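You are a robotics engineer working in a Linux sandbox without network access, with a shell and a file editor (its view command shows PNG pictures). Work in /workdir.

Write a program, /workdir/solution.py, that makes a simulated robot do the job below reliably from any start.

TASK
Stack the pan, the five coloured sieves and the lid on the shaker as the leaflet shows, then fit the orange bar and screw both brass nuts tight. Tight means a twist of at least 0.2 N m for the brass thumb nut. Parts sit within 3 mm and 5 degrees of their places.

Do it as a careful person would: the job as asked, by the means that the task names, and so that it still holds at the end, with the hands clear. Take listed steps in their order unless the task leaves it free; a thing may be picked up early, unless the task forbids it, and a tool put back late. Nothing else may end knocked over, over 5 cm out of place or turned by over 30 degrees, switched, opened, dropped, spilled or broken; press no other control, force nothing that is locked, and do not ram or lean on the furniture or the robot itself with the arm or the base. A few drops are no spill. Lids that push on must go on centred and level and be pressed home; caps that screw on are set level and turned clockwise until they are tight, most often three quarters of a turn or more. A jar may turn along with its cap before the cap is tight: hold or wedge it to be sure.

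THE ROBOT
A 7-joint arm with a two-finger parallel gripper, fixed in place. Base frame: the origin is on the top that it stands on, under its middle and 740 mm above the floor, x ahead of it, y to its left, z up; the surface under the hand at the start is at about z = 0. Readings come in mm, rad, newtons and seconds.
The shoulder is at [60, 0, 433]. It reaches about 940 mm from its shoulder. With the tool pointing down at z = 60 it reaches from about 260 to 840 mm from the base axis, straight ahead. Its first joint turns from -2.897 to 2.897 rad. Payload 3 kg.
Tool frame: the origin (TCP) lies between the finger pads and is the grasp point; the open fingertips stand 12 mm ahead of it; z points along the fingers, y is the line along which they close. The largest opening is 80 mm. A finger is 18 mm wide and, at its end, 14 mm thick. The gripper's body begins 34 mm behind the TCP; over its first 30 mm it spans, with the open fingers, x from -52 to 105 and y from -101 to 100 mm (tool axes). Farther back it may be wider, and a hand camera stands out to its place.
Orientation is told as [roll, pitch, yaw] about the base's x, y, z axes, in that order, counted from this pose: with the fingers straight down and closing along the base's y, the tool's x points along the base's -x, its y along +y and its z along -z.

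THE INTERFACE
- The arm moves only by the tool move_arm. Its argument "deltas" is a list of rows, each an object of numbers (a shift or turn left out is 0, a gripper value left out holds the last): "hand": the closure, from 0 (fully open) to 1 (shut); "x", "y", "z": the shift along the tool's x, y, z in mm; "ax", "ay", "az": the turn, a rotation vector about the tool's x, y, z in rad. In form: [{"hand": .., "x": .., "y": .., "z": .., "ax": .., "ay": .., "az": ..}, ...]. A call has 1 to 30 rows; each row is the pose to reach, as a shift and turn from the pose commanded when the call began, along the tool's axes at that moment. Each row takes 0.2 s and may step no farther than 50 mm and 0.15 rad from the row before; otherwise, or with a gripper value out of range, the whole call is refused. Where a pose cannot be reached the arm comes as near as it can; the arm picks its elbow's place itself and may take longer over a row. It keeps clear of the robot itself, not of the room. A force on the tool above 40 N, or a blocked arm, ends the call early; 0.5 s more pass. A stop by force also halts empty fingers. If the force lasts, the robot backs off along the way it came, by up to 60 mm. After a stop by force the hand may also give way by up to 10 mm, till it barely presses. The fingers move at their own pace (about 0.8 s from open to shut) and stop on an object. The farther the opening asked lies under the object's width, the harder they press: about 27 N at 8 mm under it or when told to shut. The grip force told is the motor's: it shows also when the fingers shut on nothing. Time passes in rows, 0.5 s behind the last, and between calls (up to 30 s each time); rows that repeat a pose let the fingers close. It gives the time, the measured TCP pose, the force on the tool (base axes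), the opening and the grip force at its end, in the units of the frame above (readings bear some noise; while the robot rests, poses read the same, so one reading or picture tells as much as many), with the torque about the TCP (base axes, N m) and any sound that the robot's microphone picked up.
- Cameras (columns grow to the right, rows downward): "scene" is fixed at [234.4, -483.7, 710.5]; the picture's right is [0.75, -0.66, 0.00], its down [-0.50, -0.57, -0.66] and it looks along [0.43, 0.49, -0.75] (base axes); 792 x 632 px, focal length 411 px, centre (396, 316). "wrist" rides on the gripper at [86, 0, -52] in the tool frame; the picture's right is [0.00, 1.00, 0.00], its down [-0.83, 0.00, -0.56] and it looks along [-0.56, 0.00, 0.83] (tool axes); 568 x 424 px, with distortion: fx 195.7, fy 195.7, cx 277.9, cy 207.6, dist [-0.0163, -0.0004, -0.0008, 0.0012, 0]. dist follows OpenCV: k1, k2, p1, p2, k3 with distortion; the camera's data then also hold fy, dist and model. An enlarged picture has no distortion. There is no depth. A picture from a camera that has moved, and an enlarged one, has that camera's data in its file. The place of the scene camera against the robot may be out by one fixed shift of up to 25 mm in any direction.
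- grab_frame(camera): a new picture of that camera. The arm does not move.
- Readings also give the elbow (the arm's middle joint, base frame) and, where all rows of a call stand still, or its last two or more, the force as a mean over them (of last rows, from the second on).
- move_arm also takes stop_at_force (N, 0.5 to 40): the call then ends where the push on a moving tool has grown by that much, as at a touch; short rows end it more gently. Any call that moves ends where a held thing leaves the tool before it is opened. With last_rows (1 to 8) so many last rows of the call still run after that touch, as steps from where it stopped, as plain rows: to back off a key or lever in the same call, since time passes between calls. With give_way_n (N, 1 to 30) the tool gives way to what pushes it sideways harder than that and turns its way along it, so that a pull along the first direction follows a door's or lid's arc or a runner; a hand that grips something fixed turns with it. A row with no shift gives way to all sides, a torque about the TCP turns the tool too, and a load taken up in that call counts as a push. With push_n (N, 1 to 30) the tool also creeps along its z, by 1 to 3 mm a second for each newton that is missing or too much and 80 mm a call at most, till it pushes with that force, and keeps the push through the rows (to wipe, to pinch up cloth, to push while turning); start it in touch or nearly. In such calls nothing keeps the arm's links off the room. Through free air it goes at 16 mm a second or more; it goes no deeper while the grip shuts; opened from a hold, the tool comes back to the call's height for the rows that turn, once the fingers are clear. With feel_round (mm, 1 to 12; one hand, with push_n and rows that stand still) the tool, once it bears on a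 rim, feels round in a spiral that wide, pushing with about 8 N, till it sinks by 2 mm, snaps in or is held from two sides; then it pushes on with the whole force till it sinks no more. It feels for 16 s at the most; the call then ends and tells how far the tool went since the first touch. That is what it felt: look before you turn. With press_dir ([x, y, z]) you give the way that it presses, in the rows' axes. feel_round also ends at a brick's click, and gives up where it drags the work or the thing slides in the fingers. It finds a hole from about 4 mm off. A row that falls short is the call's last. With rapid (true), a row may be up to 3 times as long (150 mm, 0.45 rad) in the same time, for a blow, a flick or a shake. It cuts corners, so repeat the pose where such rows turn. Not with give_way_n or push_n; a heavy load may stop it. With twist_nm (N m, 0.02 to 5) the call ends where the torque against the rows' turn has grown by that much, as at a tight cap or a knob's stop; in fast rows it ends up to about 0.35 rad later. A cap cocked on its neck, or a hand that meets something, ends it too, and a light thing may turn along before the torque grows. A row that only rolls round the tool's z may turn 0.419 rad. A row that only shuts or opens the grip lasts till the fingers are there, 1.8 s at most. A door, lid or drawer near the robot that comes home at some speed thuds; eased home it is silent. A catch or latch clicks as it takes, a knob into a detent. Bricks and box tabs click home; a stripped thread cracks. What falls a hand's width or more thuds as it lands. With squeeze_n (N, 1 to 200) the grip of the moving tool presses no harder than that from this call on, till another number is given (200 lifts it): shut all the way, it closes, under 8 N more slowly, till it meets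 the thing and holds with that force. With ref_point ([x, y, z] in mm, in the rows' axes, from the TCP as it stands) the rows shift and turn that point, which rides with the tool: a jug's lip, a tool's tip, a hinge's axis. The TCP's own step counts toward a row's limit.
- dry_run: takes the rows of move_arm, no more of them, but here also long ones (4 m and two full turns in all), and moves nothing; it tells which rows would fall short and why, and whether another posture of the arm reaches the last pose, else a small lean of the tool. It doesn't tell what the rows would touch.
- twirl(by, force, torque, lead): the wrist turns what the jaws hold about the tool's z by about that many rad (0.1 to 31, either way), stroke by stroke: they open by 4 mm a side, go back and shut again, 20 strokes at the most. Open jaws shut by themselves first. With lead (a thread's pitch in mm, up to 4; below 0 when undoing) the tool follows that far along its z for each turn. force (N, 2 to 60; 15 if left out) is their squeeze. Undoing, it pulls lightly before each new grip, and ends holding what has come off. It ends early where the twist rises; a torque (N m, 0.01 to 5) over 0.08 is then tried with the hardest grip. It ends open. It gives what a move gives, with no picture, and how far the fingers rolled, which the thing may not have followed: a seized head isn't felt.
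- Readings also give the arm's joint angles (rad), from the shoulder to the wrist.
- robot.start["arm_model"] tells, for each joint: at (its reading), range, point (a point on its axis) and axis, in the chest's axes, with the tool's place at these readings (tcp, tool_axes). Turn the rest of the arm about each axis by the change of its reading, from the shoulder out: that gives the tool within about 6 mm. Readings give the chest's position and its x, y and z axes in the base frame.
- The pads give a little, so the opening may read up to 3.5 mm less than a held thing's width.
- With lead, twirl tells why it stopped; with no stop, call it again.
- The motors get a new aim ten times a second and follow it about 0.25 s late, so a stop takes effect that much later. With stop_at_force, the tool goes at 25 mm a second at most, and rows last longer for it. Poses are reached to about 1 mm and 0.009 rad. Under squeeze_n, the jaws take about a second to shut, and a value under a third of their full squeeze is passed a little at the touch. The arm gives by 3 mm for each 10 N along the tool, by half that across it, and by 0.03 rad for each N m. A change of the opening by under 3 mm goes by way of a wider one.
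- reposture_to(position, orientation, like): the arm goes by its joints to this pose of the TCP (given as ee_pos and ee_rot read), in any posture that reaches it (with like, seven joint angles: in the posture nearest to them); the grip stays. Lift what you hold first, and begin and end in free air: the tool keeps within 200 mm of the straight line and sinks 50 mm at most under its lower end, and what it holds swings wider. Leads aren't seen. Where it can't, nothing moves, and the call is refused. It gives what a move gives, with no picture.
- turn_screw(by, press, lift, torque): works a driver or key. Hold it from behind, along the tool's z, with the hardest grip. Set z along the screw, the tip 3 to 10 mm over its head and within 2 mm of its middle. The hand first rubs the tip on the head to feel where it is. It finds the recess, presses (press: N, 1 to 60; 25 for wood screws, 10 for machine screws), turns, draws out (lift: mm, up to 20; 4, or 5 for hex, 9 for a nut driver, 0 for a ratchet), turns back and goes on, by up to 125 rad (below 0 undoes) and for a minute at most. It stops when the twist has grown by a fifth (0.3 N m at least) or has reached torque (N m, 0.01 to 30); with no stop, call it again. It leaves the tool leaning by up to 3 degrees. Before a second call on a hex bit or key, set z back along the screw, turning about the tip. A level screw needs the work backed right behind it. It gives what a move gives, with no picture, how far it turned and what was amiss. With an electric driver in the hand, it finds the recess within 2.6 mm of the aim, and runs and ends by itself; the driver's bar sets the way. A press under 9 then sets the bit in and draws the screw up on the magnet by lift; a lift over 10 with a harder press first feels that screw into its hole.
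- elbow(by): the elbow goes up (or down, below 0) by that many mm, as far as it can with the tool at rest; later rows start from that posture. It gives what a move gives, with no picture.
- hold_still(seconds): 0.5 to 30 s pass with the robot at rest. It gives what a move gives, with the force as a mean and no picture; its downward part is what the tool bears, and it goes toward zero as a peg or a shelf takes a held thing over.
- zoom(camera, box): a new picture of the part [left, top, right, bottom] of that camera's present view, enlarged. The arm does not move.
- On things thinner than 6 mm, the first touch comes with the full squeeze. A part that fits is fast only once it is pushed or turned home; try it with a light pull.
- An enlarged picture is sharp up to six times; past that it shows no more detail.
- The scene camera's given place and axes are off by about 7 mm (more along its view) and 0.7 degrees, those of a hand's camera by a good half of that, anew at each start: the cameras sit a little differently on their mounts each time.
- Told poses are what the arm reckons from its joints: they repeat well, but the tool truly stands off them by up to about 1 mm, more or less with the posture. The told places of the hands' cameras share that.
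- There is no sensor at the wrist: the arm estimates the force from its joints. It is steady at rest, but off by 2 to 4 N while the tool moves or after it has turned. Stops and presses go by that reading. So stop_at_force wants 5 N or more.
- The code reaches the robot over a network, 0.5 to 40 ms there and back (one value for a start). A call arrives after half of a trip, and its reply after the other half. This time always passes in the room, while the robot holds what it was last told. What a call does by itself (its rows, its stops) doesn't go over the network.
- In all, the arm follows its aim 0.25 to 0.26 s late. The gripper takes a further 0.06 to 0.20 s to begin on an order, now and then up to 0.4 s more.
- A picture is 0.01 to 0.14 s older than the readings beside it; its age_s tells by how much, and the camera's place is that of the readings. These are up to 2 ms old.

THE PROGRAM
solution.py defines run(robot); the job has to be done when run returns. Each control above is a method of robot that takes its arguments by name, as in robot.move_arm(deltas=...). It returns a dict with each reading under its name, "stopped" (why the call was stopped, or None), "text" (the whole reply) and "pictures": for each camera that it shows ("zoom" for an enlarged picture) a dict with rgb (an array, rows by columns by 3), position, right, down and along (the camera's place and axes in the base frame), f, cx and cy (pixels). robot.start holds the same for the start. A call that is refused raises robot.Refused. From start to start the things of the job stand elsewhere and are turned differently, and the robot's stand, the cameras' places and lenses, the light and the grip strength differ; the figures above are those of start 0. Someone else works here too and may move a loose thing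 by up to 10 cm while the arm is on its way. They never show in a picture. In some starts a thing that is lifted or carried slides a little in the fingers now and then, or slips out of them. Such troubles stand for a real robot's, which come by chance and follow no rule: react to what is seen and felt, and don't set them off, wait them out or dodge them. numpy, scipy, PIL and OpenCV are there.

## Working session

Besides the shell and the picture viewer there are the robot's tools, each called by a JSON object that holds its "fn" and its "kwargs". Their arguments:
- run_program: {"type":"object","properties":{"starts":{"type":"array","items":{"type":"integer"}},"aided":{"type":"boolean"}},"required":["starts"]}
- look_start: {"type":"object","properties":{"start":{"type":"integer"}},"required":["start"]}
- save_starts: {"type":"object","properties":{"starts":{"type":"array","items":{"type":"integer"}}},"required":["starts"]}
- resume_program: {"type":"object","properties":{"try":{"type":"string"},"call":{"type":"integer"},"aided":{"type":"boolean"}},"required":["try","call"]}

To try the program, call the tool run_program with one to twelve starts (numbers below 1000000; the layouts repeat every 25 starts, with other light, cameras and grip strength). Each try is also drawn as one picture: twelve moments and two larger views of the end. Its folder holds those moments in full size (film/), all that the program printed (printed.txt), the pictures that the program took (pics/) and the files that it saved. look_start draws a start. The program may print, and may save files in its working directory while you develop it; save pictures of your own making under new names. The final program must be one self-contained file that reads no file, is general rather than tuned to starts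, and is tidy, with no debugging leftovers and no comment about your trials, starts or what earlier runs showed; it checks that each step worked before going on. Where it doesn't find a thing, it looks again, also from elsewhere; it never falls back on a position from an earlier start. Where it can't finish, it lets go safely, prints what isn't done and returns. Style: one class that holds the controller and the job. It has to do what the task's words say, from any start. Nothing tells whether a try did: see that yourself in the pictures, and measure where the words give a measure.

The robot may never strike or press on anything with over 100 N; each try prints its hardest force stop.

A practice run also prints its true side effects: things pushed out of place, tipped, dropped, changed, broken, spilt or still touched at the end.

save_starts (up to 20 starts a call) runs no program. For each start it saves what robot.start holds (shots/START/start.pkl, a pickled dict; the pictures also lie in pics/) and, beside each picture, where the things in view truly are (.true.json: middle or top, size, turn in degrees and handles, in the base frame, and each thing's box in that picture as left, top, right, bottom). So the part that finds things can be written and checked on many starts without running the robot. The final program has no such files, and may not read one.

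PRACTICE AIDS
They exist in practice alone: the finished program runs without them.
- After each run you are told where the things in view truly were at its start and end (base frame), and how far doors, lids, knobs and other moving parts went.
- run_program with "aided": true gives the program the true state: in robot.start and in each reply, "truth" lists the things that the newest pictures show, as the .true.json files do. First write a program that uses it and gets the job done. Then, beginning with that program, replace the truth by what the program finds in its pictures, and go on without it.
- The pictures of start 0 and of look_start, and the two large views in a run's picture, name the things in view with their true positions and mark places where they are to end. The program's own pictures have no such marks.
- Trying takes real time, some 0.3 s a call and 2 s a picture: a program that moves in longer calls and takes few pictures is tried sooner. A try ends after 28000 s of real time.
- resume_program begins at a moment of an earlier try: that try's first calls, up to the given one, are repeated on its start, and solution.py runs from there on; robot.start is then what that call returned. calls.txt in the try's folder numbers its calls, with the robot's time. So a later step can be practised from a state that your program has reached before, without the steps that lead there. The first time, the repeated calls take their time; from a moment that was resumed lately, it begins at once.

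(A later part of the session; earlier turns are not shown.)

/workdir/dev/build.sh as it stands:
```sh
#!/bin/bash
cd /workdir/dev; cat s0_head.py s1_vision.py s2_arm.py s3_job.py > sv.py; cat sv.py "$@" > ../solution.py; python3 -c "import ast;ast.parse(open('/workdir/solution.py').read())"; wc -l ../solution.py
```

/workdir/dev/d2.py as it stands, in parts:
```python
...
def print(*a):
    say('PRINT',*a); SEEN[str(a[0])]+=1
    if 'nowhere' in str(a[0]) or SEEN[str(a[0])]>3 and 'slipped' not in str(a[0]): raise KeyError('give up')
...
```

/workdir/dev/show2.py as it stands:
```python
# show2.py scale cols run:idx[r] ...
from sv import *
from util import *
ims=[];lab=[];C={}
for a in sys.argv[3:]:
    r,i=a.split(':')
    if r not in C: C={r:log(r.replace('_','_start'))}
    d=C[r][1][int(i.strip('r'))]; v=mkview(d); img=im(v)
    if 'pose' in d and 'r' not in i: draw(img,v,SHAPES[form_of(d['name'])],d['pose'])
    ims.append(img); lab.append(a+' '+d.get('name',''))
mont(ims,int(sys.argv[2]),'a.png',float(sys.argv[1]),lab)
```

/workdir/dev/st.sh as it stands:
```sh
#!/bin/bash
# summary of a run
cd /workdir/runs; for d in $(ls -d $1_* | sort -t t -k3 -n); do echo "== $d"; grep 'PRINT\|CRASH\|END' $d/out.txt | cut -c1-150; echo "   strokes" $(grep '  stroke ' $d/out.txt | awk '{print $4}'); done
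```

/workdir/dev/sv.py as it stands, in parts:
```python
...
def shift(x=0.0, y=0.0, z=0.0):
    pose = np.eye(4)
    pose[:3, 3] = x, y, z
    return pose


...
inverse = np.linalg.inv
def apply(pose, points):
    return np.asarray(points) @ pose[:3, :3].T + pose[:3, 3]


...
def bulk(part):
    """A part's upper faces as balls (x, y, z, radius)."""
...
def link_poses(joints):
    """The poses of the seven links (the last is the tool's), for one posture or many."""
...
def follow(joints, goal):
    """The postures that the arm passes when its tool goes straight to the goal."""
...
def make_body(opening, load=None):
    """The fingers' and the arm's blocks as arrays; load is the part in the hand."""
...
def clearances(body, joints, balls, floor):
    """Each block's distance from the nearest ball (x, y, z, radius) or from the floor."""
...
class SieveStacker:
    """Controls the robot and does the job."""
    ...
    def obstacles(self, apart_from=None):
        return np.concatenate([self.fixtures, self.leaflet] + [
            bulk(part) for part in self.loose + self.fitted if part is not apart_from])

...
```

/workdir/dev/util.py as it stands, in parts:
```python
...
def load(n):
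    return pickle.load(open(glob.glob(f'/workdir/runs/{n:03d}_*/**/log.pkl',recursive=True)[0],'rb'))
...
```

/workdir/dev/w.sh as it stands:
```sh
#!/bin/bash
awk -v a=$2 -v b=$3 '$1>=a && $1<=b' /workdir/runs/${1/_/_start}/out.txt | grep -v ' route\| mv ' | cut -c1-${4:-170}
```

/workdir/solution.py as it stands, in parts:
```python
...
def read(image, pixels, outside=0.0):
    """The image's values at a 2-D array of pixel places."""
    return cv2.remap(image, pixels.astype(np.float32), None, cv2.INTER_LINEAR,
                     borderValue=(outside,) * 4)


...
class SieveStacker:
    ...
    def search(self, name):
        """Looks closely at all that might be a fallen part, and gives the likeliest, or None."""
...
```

{"fn": "run_program", "kwargs": {"starts": [524,536,537,539,542,545,546,548,549,550,553,557]}}

```text
start 524: the program ran to its end; ended at 634 s after 469 calls; force stops 0; side effects: none; picture: runs/067_start524/film.png
truly, at the start (base frame, mm): sieve pan middle [829.0, -253.0, 15.0], turned -155.0 degrees; blue sieve middle [300.0, -291.0, 15.0], turned 28.0 degrees; green sieve middle [623.0, -389.0, 15.0], turned 138.0 degrees; yellow sieve middle [432.0, -342.0, 15.0], turned 37.0 degrees; red sieve middle [384.0, -43.0, 15.0], turned -55.0 degrees; black sieve middle [328.0, 70.0, 15.0], turned 114.0 degrees; sieve lid middle [699.0, -304.0, 14.0], turned -22.0 degrees; clamp bar middle [569.0, -92.0, 6.0], turned 165.0 degrees; brass thumb nut middle [577.0, -454.0, 7.0], turned -88.0 degrees; brass thumb nut middle [534.0, -424.0, 7.0], turned -30.0 degrees
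truly, at the end (base frame, mm): sieve pan middle [506.0, -215.0, 51.0], turned -44.0 degrees; blue sieve middle [506.0, -216.0, 75.0], turned -45.0 degrees; green sieve middle [506.0, -215.0, 99.0], turned 135.0 degrees; yellow sieve middle [505.0, -215.0, 123.0], turned -44.0 degrees; red sieve middle [505.0, -215.0, 147.0], turned 135.0 degrees; black sieve middle [505.0, -215.0, 171.0], turned -45.0 degrees; sieve lid middle [505.0, -215.0, 194.0], turned -22.0 degrees; clamp bar middle [504.0, -216.0, 214.0], turned 135.0 degrees; brass thumb nut middle [558.0, -268.0, 227.0], turned -112.0 degrees; brass thumb nut middle [453.0, -163.0, 227.0], turned -67.0 degrees; bearing bar middle [772.0, -468.0, 15.0], turned -45.0 degrees; sieve leaflet middle [714.0, 60.0, 133.0], turned -41.0 degrees

start 536: the program ran to its end; ended at 631 s after 451 calls; force stops 0; side effects: none; picture: runs/067_start536/film.png
truly, at the start (base frame, mm): sieve pan middle [764.0, -349.0, 15.0], turned 60.0 degrees; blue sieve middle [221.0, -41.0, 15.0], turned -88.0 degrees; green sieve middle [509.0, -522.0, 15.0], turned -23.0 degrees; yellow sieve middle [461.0, 10.0, 15.0], turned -38.0 degrees; red sieve middle [355.0, -125.0, 15.0], turned -5.0 degrees; black sieve middle [413.0, 144.0, 15.0], turned 131.0 degrees; sieve lid middle [671.0, -281.0, 14.0], turned -40.0 degrees; clamp bar middle [580.0, -117.0, 6.0], turned -62.0 degrees; brass thumb nut middle [707.0, -457.0, 7.0], turned 76.0 degrees; brass thumb nut middle [625.0, -510.0, 7.0], turned -121.0 degrees
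truly, at the end (base frame, mm): sieve pan middle [506.0, -216.0, 51.0], turned 135.0 degrees; blue sieve middle [506.0, -216.0, 75.0], turned -45.0 degrees; green sieve middle [506.0, -216.0, 99.0], turned 135.0 degrees; yellow sieve middle [506.0, -216.0, 123.0], turned -45.0 degrees; red sieve middle [506.0, -216.0, 147.0], turned 135.0 degrees; black sieve middle [506.0, -215.0, 171.0], turned -45.0 degrees; sieve lid middle [505.0, -216.0, 194.0], turned -10.0 degrees; clamp bar middle [506.0, -216.0, 214.0], turned -45.0 degrees; brass thumb nut middle [453.0, -163.0, 227.0], turned -109.0 degrees; brass thumb nut middle [558.0, -268.0, 227.0], turned -129.0 degrees; sieve leaflet middle [748.0, -33.0, 133.0], turned -47.0 degrees; bearing bar middle [772.0, -468.0, 15.0], turned -45.0 degrees

start 537: the program ran to its end; ended at 908 s after 650 calls; force stops 2, the hardest at 46 N; side effects: none; picture: runs/067_start537/film.png
truly, at the start (base frame, mm): sieve pan middle [305.0, 786.0, 15.0], turned 36.0 degrees; blue sieve middle [-45.0, 263.0, 15.0], turned 26.0 degrees; green sieve middle [332.0, 575.0, 15.0], turned -45.0 degrees; yellow sieve middle [316.0, 352.0, 15.0], turned -178.0 degrees; red sieve middle [108.0, 298.0, 15.0], turned 53.0 degrees; black sieve middle [-170.0, 388.0, 15.0], turned 54.0 degrees; sieve lid middle [219.0, 677.0, 14.0], turned 18.0 degrees; clamp bar middle [48.0, 528.0, 6.0], turned 26.0 degrees; brass thumb nut middle [457.0, 462.0, 7.0], turned 45.0 degrees; brass thumb nut middle [476.0, 601.0, 7.0], turned 116.0 degrees; yellow t-shirt middle [-270.0, 241.0, 35.0], its own corners (two of the hem, then the upper outer ends) [[-323.0, 301.0, 2.0], [-257.0, 261.0, 1.0], [-327.0, 160.0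, 1.0], [-261.0, 336.0, 3.0]], the middle of its top edge [-242.0, 139.0, 2.0], 17% lying open; sieve leaflet middle [11.0, 716.0, 133.0], turned 46.0 degrees
truly, at the end (base frame, mm): sieve pan middle [180.0, 470.0, 51.0], turned 46.0 degrees; blue sieve middle [180.0, 471.0, 75.0], turned -135.0 degrees; green sieve middle [180.0, 471.0, 99.0], turned -136.0 degrees; yellow sieve middle [180.0, 470.0, 123.0], turned -135.0 degrees; red sieve middle [181.0, 471.0, 147.0], turned -135.0 degrees; black sieve middle [181.0, 470.0, 171.0], turned -136.0 degrees; sieve lid middle [180.0, 470.0, 194.0], turned 3.0 degrees; clamp bar middle [181.0, 471.0, 214.0], turned 45.0 degrees; brass thumb nut middle [128.0, 418.0, 227.0], turned 53.0 degrees; brass thumb nut middle [233.0, 523.0, 227.0], turned 108.0 degrees; sieve leaflet middle [11.0, 716.0, 133.0], turned 46.0 degrees; bearing bar middle [433.0, 737.0, 15.0], turned 45.0 degrees

start 539: the program ran to its end; ended at 592 s after 435 calls; force stops 0; side effects: none; picture: runs/067_start539/film.png
truly, at the start (base frame, mm): sieve pan middle [326.0, -735.0, 15.0], turned 62.0 degrees; blue sieve middle [12.0, -177.0, 15.0], turned -117.0 degrees; green sieve middle [24.0, -604.0, 15.0], turned -15.0 degrees; yellow sieve middle [216.0, -275.0, 15.0], turned 150.0 degrees; red sieve middle [58.0, -287.0, 15.0], turned -68.0 degrees; black sieve middle [-65.0, -414.0, 15.0], turned 16.0 degrees; sieve lid middle [235.0, -625.0, 14.0], turned -90.0 degrees; clamp bar middle [239.0, -448.0, 6.0], turned -66.0 degrees; brass thumb nut middle [107.0, -645.0, 7.0], turned -167.0 degrees; brass thumb nut middle [-26.0, -791.0, 7.0], turned -84.0 degrees
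truly, at the end (base frame, mm): sieve pan middle [105.0, -459.0, 51.0], turned 90.0 degrees; blue sieve middle [105.0, -460.0, 75.0], turned 90.0 degrees; green sieve middle [105.0, -459.0, 99.0], turned 90.0 degrees; yellow sieve middle [105.0, -459.0, 123.0], turned 90.0 degrees; red sieve middle [105.0, -460.0, 147.0], turned -90.0 degrees; black sieve middle [105.0, -460.0, 171.0], turned 90.0 degrees; sieve lid middle [106.0, -460.0, 194.0], turned -106.0 degrees; clamp bar middle [105.0, -460.0, 214.0], turned -90.0 degrees; brass thumb nut middle [105.0, -534.0, 227.0], turned 164.0 degrees; brass thumb nut middle [105.0, -386.0, 227.0], turned 71.0 degrees; sieve leaflet middle [435.0, -424.0, 133.0], turned -96.0 degrees; bearing bar middle [115.0, -827.0, 15.0], turned -90.0 degrees

start 542: the program ran to its end; ended at 633 s after 471 calls; force stops 0; side effects: none; picture: runs/067_start542/film.png
truly, at the start (base frame, mm): sieve pan middle [860.0, -271.0, 15.0], turned -44.0 degrees; blue sieve middle [244.0, -29.0, 15.0], turned -47.0 degrees; green sieve middle [547.0, -415.0, 15.0], turned 120.0 degrees; yellow sieve middle [379.0, -274.0, 15.0], turned -126.0 degrees; red sieve middle [424.0, -39.0, 15.0], turned -73.0 degrees; black sieve middle [346.0, 104.0, 15.0], turned -132.0 degrees; sieve lid middle [687.0, -306.0, 14.0], turned -87.0 degrees; clamp bar middle [315.0, -175.0, 6.0], turned -130.0 degrees; brass thumb nut middle [486.0, -356.0, 7.0], turned 15.0 degrees; brass thumb nut middle [770.0, -380.0, 7.0], turned -60.0 degrees
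truly, at the end (base frame, mm): sieve pan middle [506.0, -215.0, 51.0], turned -45.0 degrees; blue sieve middle [506.0, -216.0, 75.0], turned -45.0 degrees; green sieve middle [506.0, -216.0, 99.0], turned 134.0 degrees; yellow sieve middle [506.0, -216.0, 123.0], turned -45.0 degrees; red sieve middle [505.0, -216.0, 147.0], turned -45.0 degrees; black sieve middle [506.0, -216.0, 171.0], turned 135.0 degrees; sieve lid middle [506.0, -216.0, 194.0], turned -72.0 degrees; clamp bar middle [506.0, -217.0, 214.0], turned -45.0 degrees; brass thumb nut middle [558.0, -268.0, 227.0], turned -40.0 degrees; brass thumb nut middle [453.0, -163.0, 227.0], turned 110.0 degrees; sieve leaflet middle [741.0, 31.0, 133.0], turned -40.0 degrees; bearing bar middle [772.0, -468.0, 15.0], turned -45.0 degrees

start 545: the program ran to its end; ended at 728 s after 521 calls; force stops 0; side effects: none; picture: runs/067_start545/film.png
truly, at the start (base frame, mm): sieve pan middle [874.0, -204.0, 15.0], turned 59.0 degrees; blue sieve middle [258.0, -3.0, 15.0], turned -74.0 degrees; green sieve middle [636.0, -424.0, 15.0], turned 126.0 degrees; yellow sieve middle [406.0, -312.0, 15.0], turned 86.0 degrees; red sieve middle [320.0, -197.0, 15.0], turned 7.0 degrees; black sieve middle [370.0, 108.0, 15.0], turned -37.0 degrees; sieve lid middle [698.0, -296.0, 14.0], turned -15.0 degrees; clamp bar middle [561.0, -120.0, 6.0], turned -31.0 degrees; brass thumb nut middle [453.0, -455.0, 7.0], turned 55.0 degrees; brass thumb nut middle [496.0, -398.0, 7.0], turned -176.0 degrees; sieve leaflet middle [658.0, 80.0, 133.0], turned -53.0 degrees
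truly, at the end (base frame, mm): sieve pan middle [506.0, -216.0, 51.0], turned 136.0 degrees; blue sieve middle [505.0, -216.0, 75.0], turned 135.0 degrees; green sieve middle [505.0, -216.0, 99.0], turned -45.0 degrees; yellow sieve middle [505.0, -216.0, 123.0], turned 135.0 degrees; red sieve middle [505.0, -216.0, 147.0], turned 134.0 degrees; black sieve middle [506.0, -216.0, 171.0], turned 135.0 degrees; sieve lid middle [506.0, -215.0, 194.0], turned -14.0 degrees; clamp bar middle [506.0, -216.0, 214.0], turned -45.0 degrees; brass thumb nut middle [453.0, -163.0, 227.0], turned 79.0 degrees; brass thumb nut middle [558.0, -268.0, 227.0], turned 147.0 degrees; bearing bar middle [772.0, -468.0, 15.0], turned -45.0 degrees; sieve leaflet middle [658.0, 80.0, 133.0], turned -53.0 degrees

start 546: the program ran to its end; ended at 596 s after 441 calls; force stops 0; side effects: none; picture: runs/067_start546/film.png
truly, at the start (base frame, mm): sieve pan middle [390.0, -362.0, 15.0], turned 61.0 degrees; blue sieve middle [211.0, 34.0, 15.0], turned -72.0 degrees; green sieve middle [608.0, -154.0, 15.0], turned 62.0 degrees; yellow sieve middle [321.0, -42.0, 15.0], turned -80.0 degrees; red sieve middle [482.0, -5.0, 15.0], turned -93.0 degrees; black sieve middle [349.0, 133.0, 15.0], turned 76.0 degrees; sieve lid middle [620.0, -321.0, 14.0], turned -10.0 degrees; clamp bar middle [760.0, -220.0, 6.0], turned 164.0 degrees; brass thumb nut middle [462.0, -298.0, 7.0], turned -136.0 degrees; brass thumb nut middle [492.0, -506.0, 7.0], turned -179.0 degrees; sieve leaflet middle [632.0, 132.0, 133.0], turned -40.0 degrees
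truly, at the end (base frame, mm): sieve pan middle [435.0, -145.0, 51.0], turned 135.0 degrees; blue sieve middle [435.0, -146.0, 75.0], turned -45.0 degrees; green sieve middle [435.0, -145.0, 99.0], turned -45.0 degrees; yellow sieve middle [435.0, -145.0, 123.0], turned -45.0 degrees; red sieve middle [435.0, -145.0, 147.0], turned -45.0 degrees; black sieve middle [435.0, -145.0, 171.0], turned 135.0 degrees; sieve lid middle [435.0, -146.0, 194.0], turned 20.0 degrees; clamp bar middle [435.0, -145.0, 214.0], turned 135.0 degrees; brass thumb nut middle [383.0, -93.0, 227.0], turned -37.0 degrees; brass thumb nut middle [487.0, -197.0, 227.0], turned -165.0 degrees; bearing bar middle [701.0, -397.0, 15.0], turned -45.0 degrees; sieve leaflet middle [632.0, 132.0, 133.0], turned -40.0 degrees

start 548: the program ran to its end; ended at 633 s after 459 calls; force stops 0; side effects: none; picture: runs/067_start548/film.png
truly, at the start (base frame, mm): sieve pan middle [293.0, 775.0, 15.0], turned -124.0 degrees; blue sieve middle [-96.0, 303.0, 15.0], turned 30.0 degrees; green sieve middle [346.0, 459.0, 15.0], turned 7.0 degrees; yellow sieve middle [3.0, 468.0, 15.0], turned -136.0 degrees; red sieve middle [69.0, 343.0, 15.0], turned 42.0 degrees; black sieve middle [310.0, 326.0, 15.0], turned 143.0 degrees; sieve lid middle [454.0, 548.0, 14.0], turned 20.0 degrees; clamp bar middle [144.0, 621.0, 6.0], turned -133.0 degrees; brass thumb nut middle [398.0, 659.0, 7.0], turned -134.0 degrees; brass thumb nut middle [290.0, 651.0, 7.0], turned -5.0 degrees; sieve leaflet middle [-23.0, 735.0, 133.0], turned 39.0 degrees
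truly, at the end (base frame, mm): sieve pan middle [180.0, 470.0, 51.0], turned 45.0 degrees; blue sieve middle [180.0, 470.0, 75.0], turned -135.0 degrees; green sieve middle [180.0, 470.0, 99.0], turned 45.0 degrees; yellow sieve middle [180.0, 470.0, 123.0], turned -135.0 degrees; red sieve middle [180.0, 470.0, 147.0], turned -135.0 degrees; black sieve middle [180.0, 470.0, 171.0], turned -135.0 degrees; sieve lid middle [180.0, 471.0, 194.0], turned 35.0 degrees; clamp bar middle [180.0, 470.0, 214.0], turned -135.0 degrees; brass thumb nut middle [233.0, 523.0, 227.0], turned -147.0 degrees; brass thumb nut middle [128.0, 418.0, 227.0], turned -16.0 degrees; sieve leaflet middle [-23.0, 735.0, 133.0], turned 39.0 degrees; bearing bar middle [433.0, 737.0, 15.0], turned 45.0 degrees

start 549: the program ran to its end; ended at 753 s after 569 calls; force stops 0; side effects: none; picture: runs/067_start549/film.png
truly, at the start (base frame, mm): sieve pan middle [829.0, -253.0, 15.0], turned -155.0 degrees; blue sieve middle [300.0, -291.0, 15.0], turned 28.0 degrees; green sieve middle [623.0, -389.0, 15.0], turned 138.0 degrees; yellow sieve middle [432.0, -342.0, 15.0], turned 37.0 degrees; red sieve middle [384.0, -43.0, 15.0], turned -55.0 degrees; black sieve middle [328.0, 70.0, 15.0], turned 114.0 degrees; sieve lid middle [699.0, -304.0, 14.0], turned -22.0 degrees; clamp bar middle [569.0, -92.0, 6.0], turned 165.0 degrees; brass thumb nut middle [577.0, -454.0, 7.0], turned -88.0 degrees; brass thumb nut middle [534.0, -424.0, 7.0], turned -30.0 degrees; sieve leaflet middle [714.0, 60.0, 133.0], turned -41.0 degrees; yellow t-shirt middle [277.0, 234.0, 35.0], its own corners (two of the hem, then the upper outer ends) [[337.0, 288.0, 2.0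], [296.0, 221.0, 1.0], [195.0, 292.0, 1.0], [371.0, 225.0, 3.0]], the middle of its top edge [174.0, 206.0, 2.0], 17% lying open
truly, at the end (base frame, mm): sieve pan middle [505.0, -216.0, 51.0], turned 135.0 degrees; blue sieve middle [505.0, -216.0, 75.0], turned 135.0 degrees; green sieve middle [505.0, -215.0, 99.0], turned 134.0 degrees; yellow sieve middle [505.0, -216.0, 123.0], turned -45.0 degrees; red sieve middle [506.0, -216.0, 147.0], turned 135.0 degrees; black sieve middle [506.0, -216.0, 171.0], turned -45.0 degrees; sieve lid middle [506.0, -216.0, 194.0], turned 8.0 degrees; clamp bar middle [506.0, -216.0, 214.0], turned 135.0 degrees; brass thumb nut middle [453.0, -163.0, 227.0], turned -115.0 degrees; brass thumb nut middle [558.0, -268.0, 227.0], turned -51.0 degrees; bearing bar middle [772.0, -468.0, 15.0], turned -45.0 degrees; sieve leaflet middle [714.0, 60.0, 133.0], turned -41.0 degrees

start 550: the program ran to its end; ended at 614 s after 442 calls; force stops 0; side effects: none; picture: runs/067_start550/film.png
truly, at the start (base frame, mm): sieve pan middle [783.0, -360.0, 15.0], turned -37.0 degrees; blue sieve middle [342.0, -127.0, 15.0], turned -66.0 degrees; green sieve middle [471.0, -380.0, 15.0], turned 76.0 degrees; yellow sieve middle [466.0, -35.0, 15.0], turned -47.0 degrees; red sieve middle [368.0, -300.0, 15.0], turned -70.0 degrees; black sieve middle [359.0, 67.0, 15.0], turned -6.0 degrees; sieve lid middle [684.0, -278.0, 14.0], turned -150.0 degrees; clamp bar middle [587.0, -116.0, 6.0], turned -73.0 degrees; brass thumb nut middle [592.0, -399.0, 7.0], turned -113.0 degrees; brass thumb nut middle [630.0, -445.0, 7.0], turned -101.0 degrees
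truly, at the end (base frame, mm): sieve pan middle [506.0, -216.0, 51.0], turned 135.0 degrees; blue sieve middle [506.0, -216.0, 75.0], turned 135.0 degrees; green sieve middle [505.0, -216.0, 99.0], turned 135.0 degrees; yellow sieve middle [506.0, -216.0, 123.0], turned 136.0 degrees; red sieve middle [506.0, -216.0, 147.0], turned -45.0 degrees; black sieve middle [506.0, -216.0, 171.0], turned -44.0 degrees; sieve lid middle [505.0, -216.0, 194.0], turned -164.0 degrees; clamp bar middle [505.0, -216.0, 214.0], turned -45.0 degrees; brass thumb nut middle [453.0, -163.0, 227.0], turned -108.0 degrees; brass thumb nut middle [558.0, -268.0, 227.0], turned -96.0 degrees; sieve leaflet middle [715.0, 40.0, 133.0], turned -41.0 degrees; bearing bar middle [772.0, -468.0, 15.0], turned -45.0 degrees

start 553: the program ran to its end; ended at 613 s after 445 calls; force stops 0; side effects: none; picture: runs/067_start553/film.png
truly, at the start (base frame, mm): sieve pan middle [817.0, -204.0, 15.0], turned -125.0 degrees; blue sieve middle [206.0, 18.0, 15.0], turned -104.0 degrees; green sieve middle [495.0, -363.0, 15.0], turned 135.0 degrees; yellow sieve middle [424.0, 77.0, 15.0], turned -109.0 degrees; red sieve middle [352.0, -38.0, 15.0], turned -62.0 degrees; black sieve middle [341.0, -210.0, 15.0], turned 51.0 degrees; sieve lid middle [658.0, -324.0, 14.0], turned 128.0 degrees; clamp bar middle [545.0, -68.0, 6.0], turned 0.0 degrees; brass thumb nut middle [602.0, -385.0, 7.0], turned 96.0 degrees; brass thumb nut middle [663.0, -147.0, 7.0], turned -34.0 degrees
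truly, at the end (base frame, mm): sieve pan middle [470.0, -180.0, 51.0], turned -44.0 degrees; blue sieve middle [470.0, -180.0, 75.0], turned 135.0 degrees; green sieve middle [470.0, -180.0, 99.0], turned 135.0 degrees; yellow sieve middle [470.0, -181.0, 123.0], turned -45.0 degrees; red sieve middle [470.0, -181.0, 147.0], turned 135.0 degrees; black sieve middle [470.0, -181.0, 171.0], turned 134.0 degrees; sieve lid middle [470.0, -181.0, 194.0], turned 128.0 degrees; clamp bar middle [470.0, -180.0, 214.0], turned -45.0 degrees; brass thumb nut middle [418.0, -128.0, 227.0], turned 101.0 degrees; brass thumb nut middle [523.0, -233.0, 227.0], turned -60.0 degrees; bearing bar middle [737.0, -433.0, 15.0], turned -45.0 degrees; sieve leaflet middle [677.0, 93.0, 133.0], turned -40.0 degrees

start 557: the program ran to its end; ended at 634 s after 460 calls; force stops 0; side effects: none; picture: runs/067_start557/film.png
truly, at the start (base frame, mm): sieve pan middle [710.0, -347.0, 15.0], turned -34.0 degrees; blue sieve middle [239.0, -32.0, 15.0], turned -100.0 degrees; green sieve middle [449.0, -457.0, 15.0], turned -138.0 degrees; yellow sieve middle [419.0, 56.0, 15.0], turned -77.0 degrees; red sieve middle [553.0, -69.0, 15.0], turned -19.0 degrees; black sieve middle [292.0, 115.0, 15.0], turned -67.0 degrees; sieve lid middle [652.0, -203.0, 14.0], turned 47.0 degrees; clamp bar middle [327.0, -176.0, 6.0], turned 123.0 degrees; brass thumb nut middle [606.0, -341.0, 7.0], turned 27.0 degrees; brass thumb nut middle [525.0, -310.0, 7.0], turned 158.0 degrees; sieve leaflet middle [711.0, 23.0, 133.0], turned -42.0 degrees
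truly, at the end (base frame, mm): sieve pan middle [470.0, -180.0, 51.0], turned -45.0 degrees; blue sieve middle [470.0, -180.0, 75.0], turned -45.0 degrees; green sieve middle [470.0, -180.0, 99.0], turned -45.0 degrees; yellow sieve middle [470.0, -180.0, 123.0], turned -45.0 degrees; red sieve middle [471.0, -180.0, 147.0], turned -45.0 degrees; black sieve middle [470.0, -180.0, 171.0], turned 135.0 degrees; sieve lid middle [471.0, -180.0, 194.0], turned 47.0 degrees; clamp bar middle [470.0, -181.0, 214.0], turned 134.0 degrees; brass thumb nut middle [418.0, -128.0, 227.0], turned 33.0 degrees; brass thumb nut middle [523.0, -233.0, 227.0], turned 160.0 degrees; sieve leaflet middle [711.0, 23.0, 133.0], turned -42.0 degrees; bearing bar middle [737.0, -433.0, 15.0], turned -45.0 degrees
```

```bash
cd /workdir/dev; ./build.sh; cp ../solution.py final_067.py; for i in 0_head 1_vision 2_arm 3_job; do cp s$i.py s${i:0:1}_v067.py; done; ./st.sh 067 | grep -v 'built and'; for d in ../runs/067_*; do echo -n "${d##*t}:$(grep -c 'plan set_down' $d/out.txt) "; done; echo; grep -n -B7 -A3 'passed its limit.*NOTE\|NOTE.*passed its limit' ../runs/067_start537/out.txt | cut -c1-260
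```

```text
1731 ../solution.py
== 067_start524
  56.8 PRINT Setback: the pan slipped out of the fingers
 144.3 PRINT Setback: the green isn't where it was seen
 634.4 END grip 40.6 real 902 shaker [ 504.34 -215.76] -44.9
   strokes 0.36+ 0.36+
== 067_start536
 195.6 PRINT Setback: the red isn't where it was seen
 631.2 END grip 39.5 real 900 shaker [ 505.2  -216.95] -45.1
   strokes 0.35+ 0.51+
== 067_start537
  83.7 PRINT Setback: stopped in row 5: the force on the tool passed its limit at 46 N (the readings are from after the stop); the commanded pose is n
  92.1 PRINT Setback: the pan can't be made out in the fingers
 100.4 PRINT Setback: the pan can't be made out in the fingers
 132.7 PRINT Setback: the pan isn't where it was seen
 405.3 PRINT Setback: there is no clear way for the arm
 561.8 PRINT Setback: the bar caught on something
 907.6 END grip 29.4 real 1420 shaker [180.23 470.48] 45.0
   strokes 0.43+ 0.35+
== 067_start539
 592.0 END grip 34.6 real 826 shaker [ 104.95 -459.85] -90.1
   strokes 0.64+ 0.45+
== 067_start542
 131.1 PRINT Setback: the blue isn't where it was seen
 632.8 END grip 31.6 real 916 shaker [ 505.95 -216.34] -45.2
   strokes 0.43+ 0.41+
== 067_start545
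 109.6 PRINT Setback: the blue isn't where it was seen
 728.2 END grip 38.4 real 1012 shaker [ 505.52 -214.7 ] -44.9
   strokes 0.29+ 0.32+ 0.47+
== 067_start546
 595.7 END grip 28.8 real 859 shaker [ 435.67 -144.91] -44.9
   strokes 0.31+ 0.32+
== 067_start548
 633.2 END grip 36.7 real 887 shaker [180.22 470.42] 45.1
   strokes 0.37+ 0.52+
== 067_start549
 269.3 PRINT Setback: the black slipped out of the fingers
 295.4 PRINT Setback: the black slipped out of the fingers
 752.6 END grip 21.7 real 1051 shaker [ 505.22 -215.12] -44.8
   strokes 0.31- 0.34- 0.34- 0.42- 0.37+
== 067_start550
 614.0 END grip 44.3 real 845 shaker [ 505.19 -216.47] -45.1
   strokes 0.43+ 0.41+
== 067_start553
 613.0 END grip 42.4 real 864 shaker [ 470.52 -179.86] -45.0
   strokes 0.43+ 0.39+
== 067_start557
 201.2 PRINT Setback: the red isn't where it was seen
 633.9 END grip 41.4 real 914 shaker [ 470.06 -180.01] -44.9
   strokes 0.31+ 0.38+
524:1 536:0 537:3 539:1 542:2 545:2 546:1 548:2 549:2 550:1 553:1 557:1 
15-  67.5   meas 21 read_labels pan q0.85 (100.1,-260.3,0.0|z 0.001,-0.002,1.0|x -160) d [0.  0.3 0. ] LAB 0.7 -> -158.9
16-  67.5  plan plan_grasp 0.0s ('12.8', '(96.1,-223.2,77.0|z 0.000,0.000,-1.0|x -174)', '(96.1,-223.2,27.0|z 0.000,0.000,-1.0|x -174)', '[ 0.83  0.64 -0.    2.26  0.    0.24 -0.06]')
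17-  71.6   exam 22 approach pan q0.86 True (100.1,-260.3,0.0|z 0.000,0.000,1.0|x -159) d [-0.   0.4  0. ]
18-  76.2   meas 23 has_hold/pick_up/pick_up pan q0.95 (100.7,-260.7,0.0|z -0.000,-0.000,1.0|x -159) d [-0.4  0.5  0. ] LAB 0.2 -> -158.7
19-  77.7  plan plan_delivery 0.3s ('10.8', '(-9.2,-160.5,92.4|z -0.005,-0.001,-1.0|x -15)', '(-9.2,-35.5,62.4|z -0.005,-0.001,-1.0|x -15)', '[ 0.81  0.48  0.1   2.57 -0.44  0.11 -2.34]')
20-  77.7   route 2.2s
21-  82.0   meas 24 measure_held/deliver pan q0.91 (-0.1,-124.8,65.6|z -0.001,0.004,1.0|x -0) d [-0.2  0.5 -0. ] LAB -0.1 -> -0.1
22:  83.7   NOTE move (-10.4,-96.3,94.1|z -0.013,-0.020,-1.0|x -16) [-0.9, 0.7, -2.7] 9.0  stopped in row 5: the force on the tool passed its limit at 46 N (the readings are from after the stop); the commanded pose is now the measured one
23-  83.7 PRINT Setback: stopped in row 5: the force on the tool passed its limit at 46 N (the readings are from after the stop); the commanded pose is now the measured one
24-  87.3 FIT pan
25-  87.3  plan plan_delivery 0.1s ('9.2', '(-8.8,-161.0,92.3|z -0.007,0.002,-1.0|x -15)', '(-8.8,-36.0,62.3|z -0.007,0.002,-1.0|x -15)', '[ 0.8   0.49  0.1   2.57 -0.44  0.11 -2.35]')
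--
171- 542.5  plan plan_grasp 0.6s None
172- 542.5  plan plan_pull 0.1s ('3.5', '(-52.8,134.2,74.0|z 0.000,0.000,-1.0|x -105)', '(-52.8,134.2,24.0|z 0.000,0.000,-1.0|x -105)', '[ 1.7   0.67 -0.08  2.21  0.19  0.27 -0.65]')
173- 542.5  plan plan_grasp 0.4s ('46.5', '(-42.3,121.3,65.7|z -0.142,0.048,-1.0|x -19)', '(-42.3,121.3,15.7|z -0.142,0.048,-1.0|x -19)', '[ 1.6   0.7  -0.03  2.14  0.41  0.4  -2.41]')
174- 542.5  plan plan_pull 1.8s ('27.8', '(-52.8,134.2,76.1|z -0.156,-0.251,-1.0|x -122)', '(-13.9,111.7,26.1|z -0.156,-0.251,-1.0|x -122)', '[ 1.69  0.72 -0.08  2.    0.    0.72 -0.18]')
175- 547.2   route 1.0s (-125.0,0.0,320.0|z 0.000,0.000,-1.0|x -111)
176- 551.9   exam 156 approach bar q1.00 True (-53.2,134.2,0.0|z 0.000,0.000,1.0|x 161) d [0.4 0.1 0. ]
177- 559.8    mv slide_clear [ 0.4  0.1 -2.8  3.3 -3.  -4.3] [0.9, -4.3, 9.7] 0.0
178: 561.8   NOTE move (-27.0,120.7,26.4|z -0.152,-0.246,-1.0|x -122) [-0.7, -0.8, 1.5] 0.0 [ 1.61  0.86 -0.05  1.91 -0.05  0.66 -0.19] stopped in row 2: the force on the tool passed its limit at 40 N (the readings are from after the stop); the commanded pose 
179- 561.8    mv slide_clear [-0.  15.5 -2.9  1.3 -7.  -4.3] [-0.7, -0.8, 1.5] 0.0
180- 561.8 PRINT Setback: the bar caught on something
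181- 564.0 FIT bar
```

```bash
cd /workdir/dev; ./w.sh 067_537 83 140 230 | head -30; cat > t68.py <<'E'
from sv import *
from util import *
class Refused(Exception): pass
s=SieveStacker.__new__(SieveStacker); vars(s).update(pickle.load(open('/workdir/runs/067_start537/state.pkl','rb')))
s.fitted=[];s.loose=[]
q=np.array([0.81,0.48,0.1,2.57,-0.44,0.11,-2.34]); T=link_poses(q)[6]
goal=shift(*s.shaker[:3,1]*125)@T
for j in follow(q,goal):
    print(apply(inverse(s.shaker),link_poses(j)[6][:3,3]).round(),j,clearances(make_body(3),j,s.obstacles(),0).round())
E
python t68.py; python show2.py 0.55 3 067_537:24 067_537:25r 067_537:26r 067_537:27r 067_537:30r 067_537:31r
```

```text
  83.7   NOTE move (-10.4,-96.3,94.1|z -0.013,-0.020,-1.0|x -16) [-0.9, 0.7, -2.7] 9.0  stopped in row 5: the force on the tool passed its limit at 46 N (the readings are from after the stop); the commanded pose is now the measure
  83.7 PRINT Setback: stopped in row 5: the force on the tool passed its limit at 46 N (the readings are from after the stop); the commanded pose is now the measured one
  87.3 FIT pan
  87.3  plan plan_delivery 0.1s ('9.2', '(-8.8,-161.0,92.3|z -0.007,0.002,-1.0|x -15)', '(-8.8,-36.0,62.3|z -0.007,0.002,-1.0|x -15)', '[ 0.8   0.49  0.1   2.57 -0.44  0.11 -2.35]')
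  88.6   posture off [0. 0. 8. 9. 6. 6. 0.] [-0.05  0.    0.03 -0.01 -0.08  0.01  0.06]
  88.6   meas 25 measure_held/deliver pan q0.14 (-3.3,-128.0,67.0|z 0.048,0.022,1.0|x -0) d [-3.  -2.5  1.3] 
  89.7   meas 26 measure_held/deliver pan q0.15 (-7.3,-115.4,73.8|z -0.262,-0.236,0.9|x -2) d [-7.   9.7  8. ] 
  90.9   meas 27 measure_held/deliver pan q0.22 (16.9,-129.1,57.0|z 0.555,0.155,0.8|x -3) d [17.3 -3.9 -8.7] 
  92.1 PRINT Setback: the pan can't be made out in the fingers
  95.7 FIT pan
  95.7  plan plan_delivery 0.2s ('9.3', '(-8.8,-161.0,92.3|z -0.007,0.002,-1.0|x -15)', '(-8.8,-36.0,62.3|z -0.007,0.002,-1.0|x -15)', '[ 0.8   0.49  0.1   2.57 -0.43  0.11 -2.35]')
  97.0   meas 28 measure_held/deliver pan q0.13 (-5.4,-126.7,63.0|z 0.064,0.041,1.0|x -0) d [-5.5 -1.8 -3.1] 
  98.1   meas 29 measure_held/deliver pan q0.25 (-7.1,-115.5,74.7|z -0.258,-0.234,0.9|x -2) d [-7.1  9.4  8.5] 
  99.2   meas 30 measure_held/deliver pan q0.21 (17.1,-128.9,57.5|z 0.566,0.156,0.8|x -4) d [17.1 -3.9 -8.6] 
 100.4 PRINT Setback: the pan can't be made out in the fingers
 104.0 FIT pan
 104.0  plan plan_delivery 0.1s ('9.3', '(-8.8,-161.0,92.3|z -0.007,0.002,-1.0|x -15)', '(-8.8,-36.0,62.3|z -0.007,0.002,-1.0|x -15)', '[ 0.8   0.49  0.1   2.57 -0.43  0.11 -2.35]')
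 104.0  plan set_down 0.1s ('11.5', '(68.3,-279.2,76.3|z -0.004,0.006,-1.0|x -60)', '(68.3,-279.2,26.3|z -0.004,0.006,-1.0|x -60)', '[ 0.71  0.61  0.01  2.35  0.    0.19 -2.17]')
 112.3  plan plan_delivery 0.1s ('5.9', '(0.0,-162.0,113.0|z -0.000,0.000,-1.0|x -0)', '(0.0,-37.0,83.0|z -0.000,0.000,-1.0|x -0)', '[ 0.87  0.42  0.08  2.58 -0.21  0.15 -2.78]')
 120.9   meas 31 look_at_seat/find pan q0.28 (-1.9,4.1,31.1|z 0.232,-0.262,0.9|x 2) d [-1.9  4.1 -9.9] 
 122.6  plan read_labels 0.0s ('0.6', '(47.9,-396.0,112.0|z -0.000,0.000,-1.0|x -37)', '(47.9,-396.0,112.0|z -0.000,0.000,-1.0|x -37)', '[ 0.48  0.5   0.    2.38  0.    0.25 -2.81]')
 126.0   meas 32 read_labels pan q0.16 (97.0,-247.8,0.2|z -0.004,0.055,1.0|x -45) d [-10.8   6.4   0.2] 
 126.0  plan read_labels 0.0s ('0.8', '(184.9,-141.7,112.0|z -0.000,0.000,-1.0|x -20)', '(184.9,-141.7,112.0|z -0.000,0.000,-1.0|x -20)', '[ 0.96  0.71  0.    1.93  0.    0.49 -2.62]')
 128.8   meas 33 read_labels pan q0.00 (94.1,-260.3,0.6|z -0.008,-0.019,1.0|x -45) d [-4.  -4.4  0.6] 
 128.8  plan plan_grasp 0.0s ('11.3', '(67.9,-278.5,77.0|z -0.000,0.000,-1.0|x -60)', '(67.9,-278.5,27.0|z -0.000,0.000,-1.0|x -60)', '[ 0.72  0.6   0.    2.35 -0.    0.18 -2.16]')
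 132.7   exam 34 approach pan q0.21 False (112.8,-264.7,18.1|z -0.145,0.346,0.9|x -45) d [12.4  5.7 18.1]
 132.7 PRINT Setback: the pan isn't where it was seen
 138.5 FIT pan
[ -10. -144.   94.] [ 0.84  0.48  0.1   2.56 -0.43  0.12 -2.31] [ 82.  82. 100.  93.  58. 108. 129. 146. 106.  65. 145.  76. 113.  98. 184. 171.]
[ -10. -130.   94.] [ 0.87  0.49  0.11  2.55 -0.43  0.12 -2.29] [ 82.  77. 100.  84.  48.  94. 127. 133.  93.  54. 132.  70. 100.  92. 186. 165.]
[ -10. -116.   94.] [ 0.9   0.49  0.11  2.54 -0.42  0.13 -2.26] [ 80.  67.  92.  76.  39.  81. 114. 120.  81.  43. 120.  65.  88.  86. 189. 160.]
[ -10. -102.   94.] [ 0.93  0.5   0.12  2.53 -0.41  0.14 -2.24] [ 70.  58.  83.  70.  34.  67. 100. 106.  69.  34. 107.  61.  75.  81. 192. 155.]
[-10. -88.  94.] [ 0.96  0.5   0.12  2.51 -0.4   0.15 -2.21] [ 60.  51.  75.  66.  32.  54.  86.  93.  57.  27.  95.  56.  63.  77. 195. 150.]
[-10. -74.  94.] [ 0.98  0.51  0.13  2.5  -0.4   0.16 -2.19] [ 53.  47.  69.  64.  33.  41.  73.  79.  47.  25.  84.  51.  51.  74. 199. 146.]
[-10. -60.  94.] [ 1.01  0.52  0.13  2.48 -0.39  0.17 -2.17] [ 48.  46.  65.  61.  37.  28.  59.  66.  37.  27.  74.  45.  39.  71. 203. 141.]
[-10. -47.  94.] [ 1.03  0.52  0.14  2.46 -0.38  0.18 -2.15] [ 46.  46.  63.  56.  40.  17.  45.  52.  28.  30.  64.  40.  28.  69. 207. 137.]
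[-10. -33.  94.] [ 1.06  0.53  0.14  2.44 -0.38  0.19 -2.13] [ 46.  46.  55.  52.  40.  10.  32.  39.  20.  31.  57.  34.  18.  68. 211. 133.]
[-10. -33.  94.] [ 1.06  0.53  0.14  2.44 -0.38  0.19 -2.13] [ 46.  46.  55.  52.  41.  11.  32.  39.  21.  31.  57.  34.  18.  68. 211. 133.]
```

View /workdir/dev/a.png

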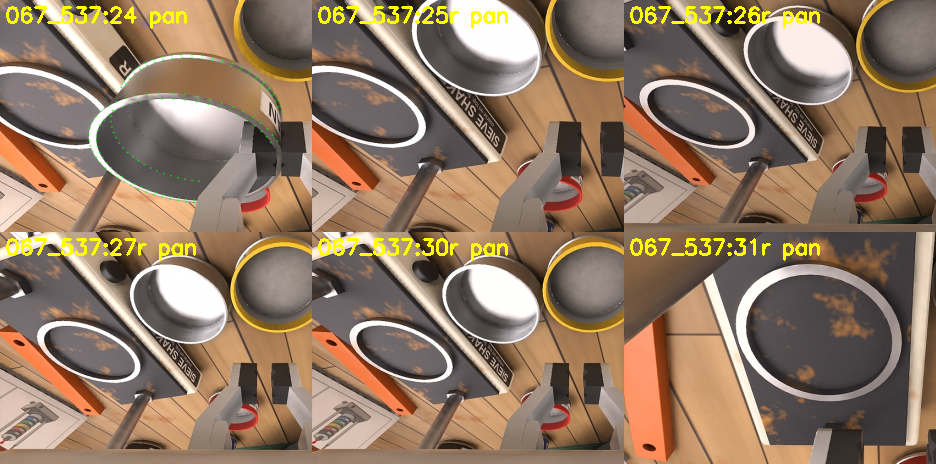

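```bash
cd /workdir/dev; ./w.sh 067_537 500 640 250 | grep -v 'plan_grasp.*None' | head -24; cat > t68.py <<'E'
from sv import *
from util import *
class Refused(Exception): pass
s=SieveStacker.__new__(SieveStacker); vars(s).update(pickle.load(open('/workdir/runs/067_start537/state.pkl','rb')))
s.fitted=s.fitted[:7];s.loose=[]
q=np.array([1.61,0.86,-0.05,1.91,-0.05,0.66,-0.19]); T=link_poses(q)[6]
T[:3,3]=apply(s.shaker,[-27,120.7,26.4]); q=follow(q,T)[-1]
G=T.copy(); G[:3,3]=apply(s.shaker,[-13.9,111.7,26.1])
for j in [q]+follow(q,G):
    for n,b in (('fix',s.fixtures),('leaf',s.leaflet),('stack',np.concatenate([bulk(p) for p in s.fitted]))):
        print(n,apply(inverse(s.shaker),link_poses(j)[6][:3,3]).round(),clearances(make_body(0),j,b,-500).round())
E
python t68.py; python show2.py 0.7 2 067_537:156 067_537:155r; ls ../runs/067_start537/film
```

```text
 501.8   meas 146 measure_held/deliver black q0.96 (1.1,-125.4,185.4|z -0.006,0.012,1.0|x -180) d [-1.3  0.7 -0.1] LAB -1.1 -> 179.1
 503.4   meas 147 measure_held/lower_onto/deliver black q0.97 (3.0,0.1,186.4|z -0.037,-0.001,1.0|x 178) d [-0.8 -0.1 -0.2] LAB 0.7 -> 179.2
 509.0   meas 148 measure_held/lower_onto/deliver black q0.95 (0.7,0.0,156.3|z -0.000,-0.002,1.0|x 180) d [-0.1 -0.1 -0.1] LAB 0.2 -> -180.0
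 511.6   meas 149 deliver black q0.94 (0.6,0.7,156.2|z 0.000,-0.001,1.0|x -180) d [-0.6 -0.7  0.2] LAB -0.2 -> 179.8
 513.5 FIT lid
 513.5  plan plan_grasp 0.3s ('12.0', '(173.8,119.4,74.0|z 0.000,0.000,-1.0|x -120)', '(173.8,119.4,24.0|z 0.000,0.000,-1.0|x -120)', '[ 1.69  1.06 -0.41  1.47  0.56  0.73 -0.79]')
 519.8   posture off [ 0.  0. 11.  9.  3.  3.  0.] [-0.04 -0.02  0.05  0.01 -0.06 -0.02  0.03]
 519.8   exam 150 approach lid q0.91 True (173.4,119.2,0.0|z 0.000,0.000,1.0|x -0) d [-0.4 -0.1  0. ]
 524.5   meas 151 has_hold/pick_up/pick_up lid q0.71 (173.2,119.2,-0.5|z 0.018,0.023,1.0|x -0) d [-0.2 -0.  -0.5] 
 525.7  plan plan_delivery 0.3s ('7.0', '(-0.3,-125.0,233.6|z 0.000,0.003,-1.0|x -135)', '(-0.3,-0.0,203.6|z 0.000,0.003,-1.0|x -135)', '[ 1.17  0.05 -0.09  2.62  0.02  0.47 -0.51]')
 531.6   meas 152 measure_held/deliver lid q0.70 (-0.6,-124.6,209.3|z 0.023,0.019,1.0|x -15) d [-0.5  0.  -0.5] 
 533.3   meas 153 measure_held/lower_onto/deliver lid q0.73 (-0.8,0.3,209.9|z 0.023,0.021,1.0|x -15) d [ 0.  -0.1 -0. ] 
 538.3   meas 154 measure_held/lower_onto/deliver lid q0.73 (0.3,0.1,180.4|z 0.001,0.007,1.0|x -15) d [ 0.  -0.  -0.1] 
 540.7   meas 155 deliver lid q0.80 (0.2,-0.2,179.8|z 0.002,-0.002,1.0|x -15) d [ 0.2 -0.1 -0.2] 
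 542.5 FIT bar
 542.5  plan plan_pull 0.1s ('3.5', '(-52.8,134.2,74.0|z 0.000,0.000,-1.0|x -105)', '(-52.8,134.2,24.0|z 0.000,0.000,-1.0|x -105)', '[ 1.7   0.67 -0.08  2.21  0.19  0.27 -0.65]')
 542.5  plan plan_grasp 0.4s ('46.5', '(-42.3,121.3,65.7|z -0.142,0.048,-1.0|x -19)', '(-42.3,121.3,15.7|z -0.142,0.048,-1.0|x -19)', '[ 1.6   0.7  -0.03  2.14  0.41  0.4  -2.41]')
 542.5  plan plan_pull 1.8s ('27.8', '(-52.8,134.2,76.1|z -0.156,-0.251,-1.0|x -122)', '(-13.9,111.7,26.1|z -0.156,-0.251,-1.0|x -122)', '[ 1.69  0.72 -0.08  2.    0.    0.72 -0.18]')
 551.9   exam 156 approach bar q1.00 True (-53.2,134.2,0.0|z 0.000,0.000,1.0|x 161) d [0.4 0.1 0. ]
 561.8   NOTE move (-27.0,120.7,26.4|z -0.152,-0.246,-1.0|x -122) [-0.7, -0.8, 1.5] 0.0 [ 1.61  0.86 -0.05  1.91 -0.05  0.66 -0.19] stopped in row 2: the force on the tool passed its limit at 40 N (the readings are from after the stop); the commanded
 561.8 PRINT Setback: the bar caught on something
 564.0 FIT bar
 573.8  survey 19.5s bar(-29.3,122.7,0.0) nut(190.0,-201.5,0.0) nut(302.0,-117.0,0.0) leaflet [ 56. 267. 132.] clutter 1039
 573.8  plan plan_pull 0.3s ('13.6', '(-29.3,122.7,74.0|z 0.000,0.000,-1.0|x -122)', '(-29.3,122.7,24.0|z 0.000,0.000,-1.0|x -122)', '[ 1.78  0.7  -0.18  2.17  0.39  0.31 -0.53]')
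fix [-27. 121.  26.] [ 54.  50.  61.  49.  32.  89.  31.  67. 109.  72. 127.  39.  73. 114. 137.  50.]
leaf [-27. 121.  26.] [ 62.  69.  59.  70.  20.  34. 138. 103.  55.  74.  43.  64.  97.  89. 223. 376.]
stack [-27. 121.  26.] [ 79.  69.  79.  63.  38.  99.  34.  49.  65.  49. 101.  22.  27. 124. 186. 345.]
fix [-20. 116.  26.] [ 53.  45.  57.  45.  30.  85.  30.  65. 107.  66. 123.  40.  73. 109. 136.  53.]
leaf [-20. 116.  26.] [ 66.  74.  63.  74.  24.  37. 143. 107.  59.  77.  47.  67. 100.  91. 226. 375.]
stack [-20. 116.  26.] [ 73.  63.  74.  58.  38.  94.  26.  41.  60.  48.  96.  18.  22. 118. 184. 345.]
fix [-14. 112.  26.] [ 49.  41.  52.  40.  28.  80.  29.  64. 104.  60. 120.  40.  74. 105. 134.  57.]
leaf [-14. 112.  26.] [ 70.  77.  66.  78.  29.  42. 147. 111.  63.  82.  52.  70. 103.  94. 228. 374.]
stack [-14. 112.  26.] [ 67.  58.  68.  54.  37.  91.  18.  34.  55.  48.  91.  15.  18. 112. 182. 345.]
fix [-14. 112.  26.] [ 49.  41.  52.  40.  28.  80.  29.  64. 104.  60. 120.  40.  74. 105. 134.  57.]
leaf [-14. 112.  26.] [ 70.  77.  66.  78.  29.  42. 147. 111.  63.  82.  52.  70. 103.  94. 228. 374.]
stack [-14. 112.  26.] [ 67.  58.  68.  54.  38.  91.  18.  34.  55.  48.  91.  15.  18. 112. 182. 344.]
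00_0s.png
01_41s.png
02_68s.png
03_106s.png
04_158s.png
05_223s.png
06_281s.png
07_391s.png
08_542s.png
09_711s.png
10_789s.png
11_908s.png
```

```bash
cd /workdir; cmp solution.py dev/final_067.py && echo same; awk 'length>100' solution.py; python - <<'E'
import ast,re
src=open('solution.py').read(); t=ast.parse(src)
names=[]
for n in ast.walk(t):
    if isinstance(n,(ast.FunctionDef,ast.ClassDef)): names.append(n.name)
for n in t.body:
    if isinstance(n,ast.Assign):
        for x in ast.walk(n.targets[0]):
            if isinstance(x,ast.Name): names.append(x.id)
    if isinstance(n,(ast.Import,ast.ImportFrom)): names+=[(a.asname or a.name) for a in n.names]
print('unused',[n for n in names if len(re.findall(r'\b'+n+r'\b',src))<2])
print('classes',[n.name for n in t.body if isinstance(n,ast.ClassDef)])
print([l for l in src.split('\n') if re.search(r'truth|pickle|open\(|debug|TODO|start \d|earlier run',l)])
E
tail -22 solution.py
```

```text
same
unused ['run', '__init__']
classes ['SieveStacker']
[]

    def work(self):
        """Does as much of the job as can be done, and says what is left."""
        if not self.persist(self.take_bearings):
            print("Nothing is done: the shaker wasn't found.")
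            return
        for target in self.seats():
            if not self.persist(self.fit, target):
                self.undone += [f"the {name} isn't fitted" for name in self.unfitted()]
                break
            self.fitted.append(target)
            if target.name == "nut" and not self.persist(self.tighten, target):
                self.undone.append("a nut isn't tight")
        self.persist(self.withdraw)
        if self.undone:
            print(f"Not done: {', '.join(self.undone)}.")
        else:
            print("The stack is built and clamped.")


def run(robot):
    SieveStacker(robot).work()
```

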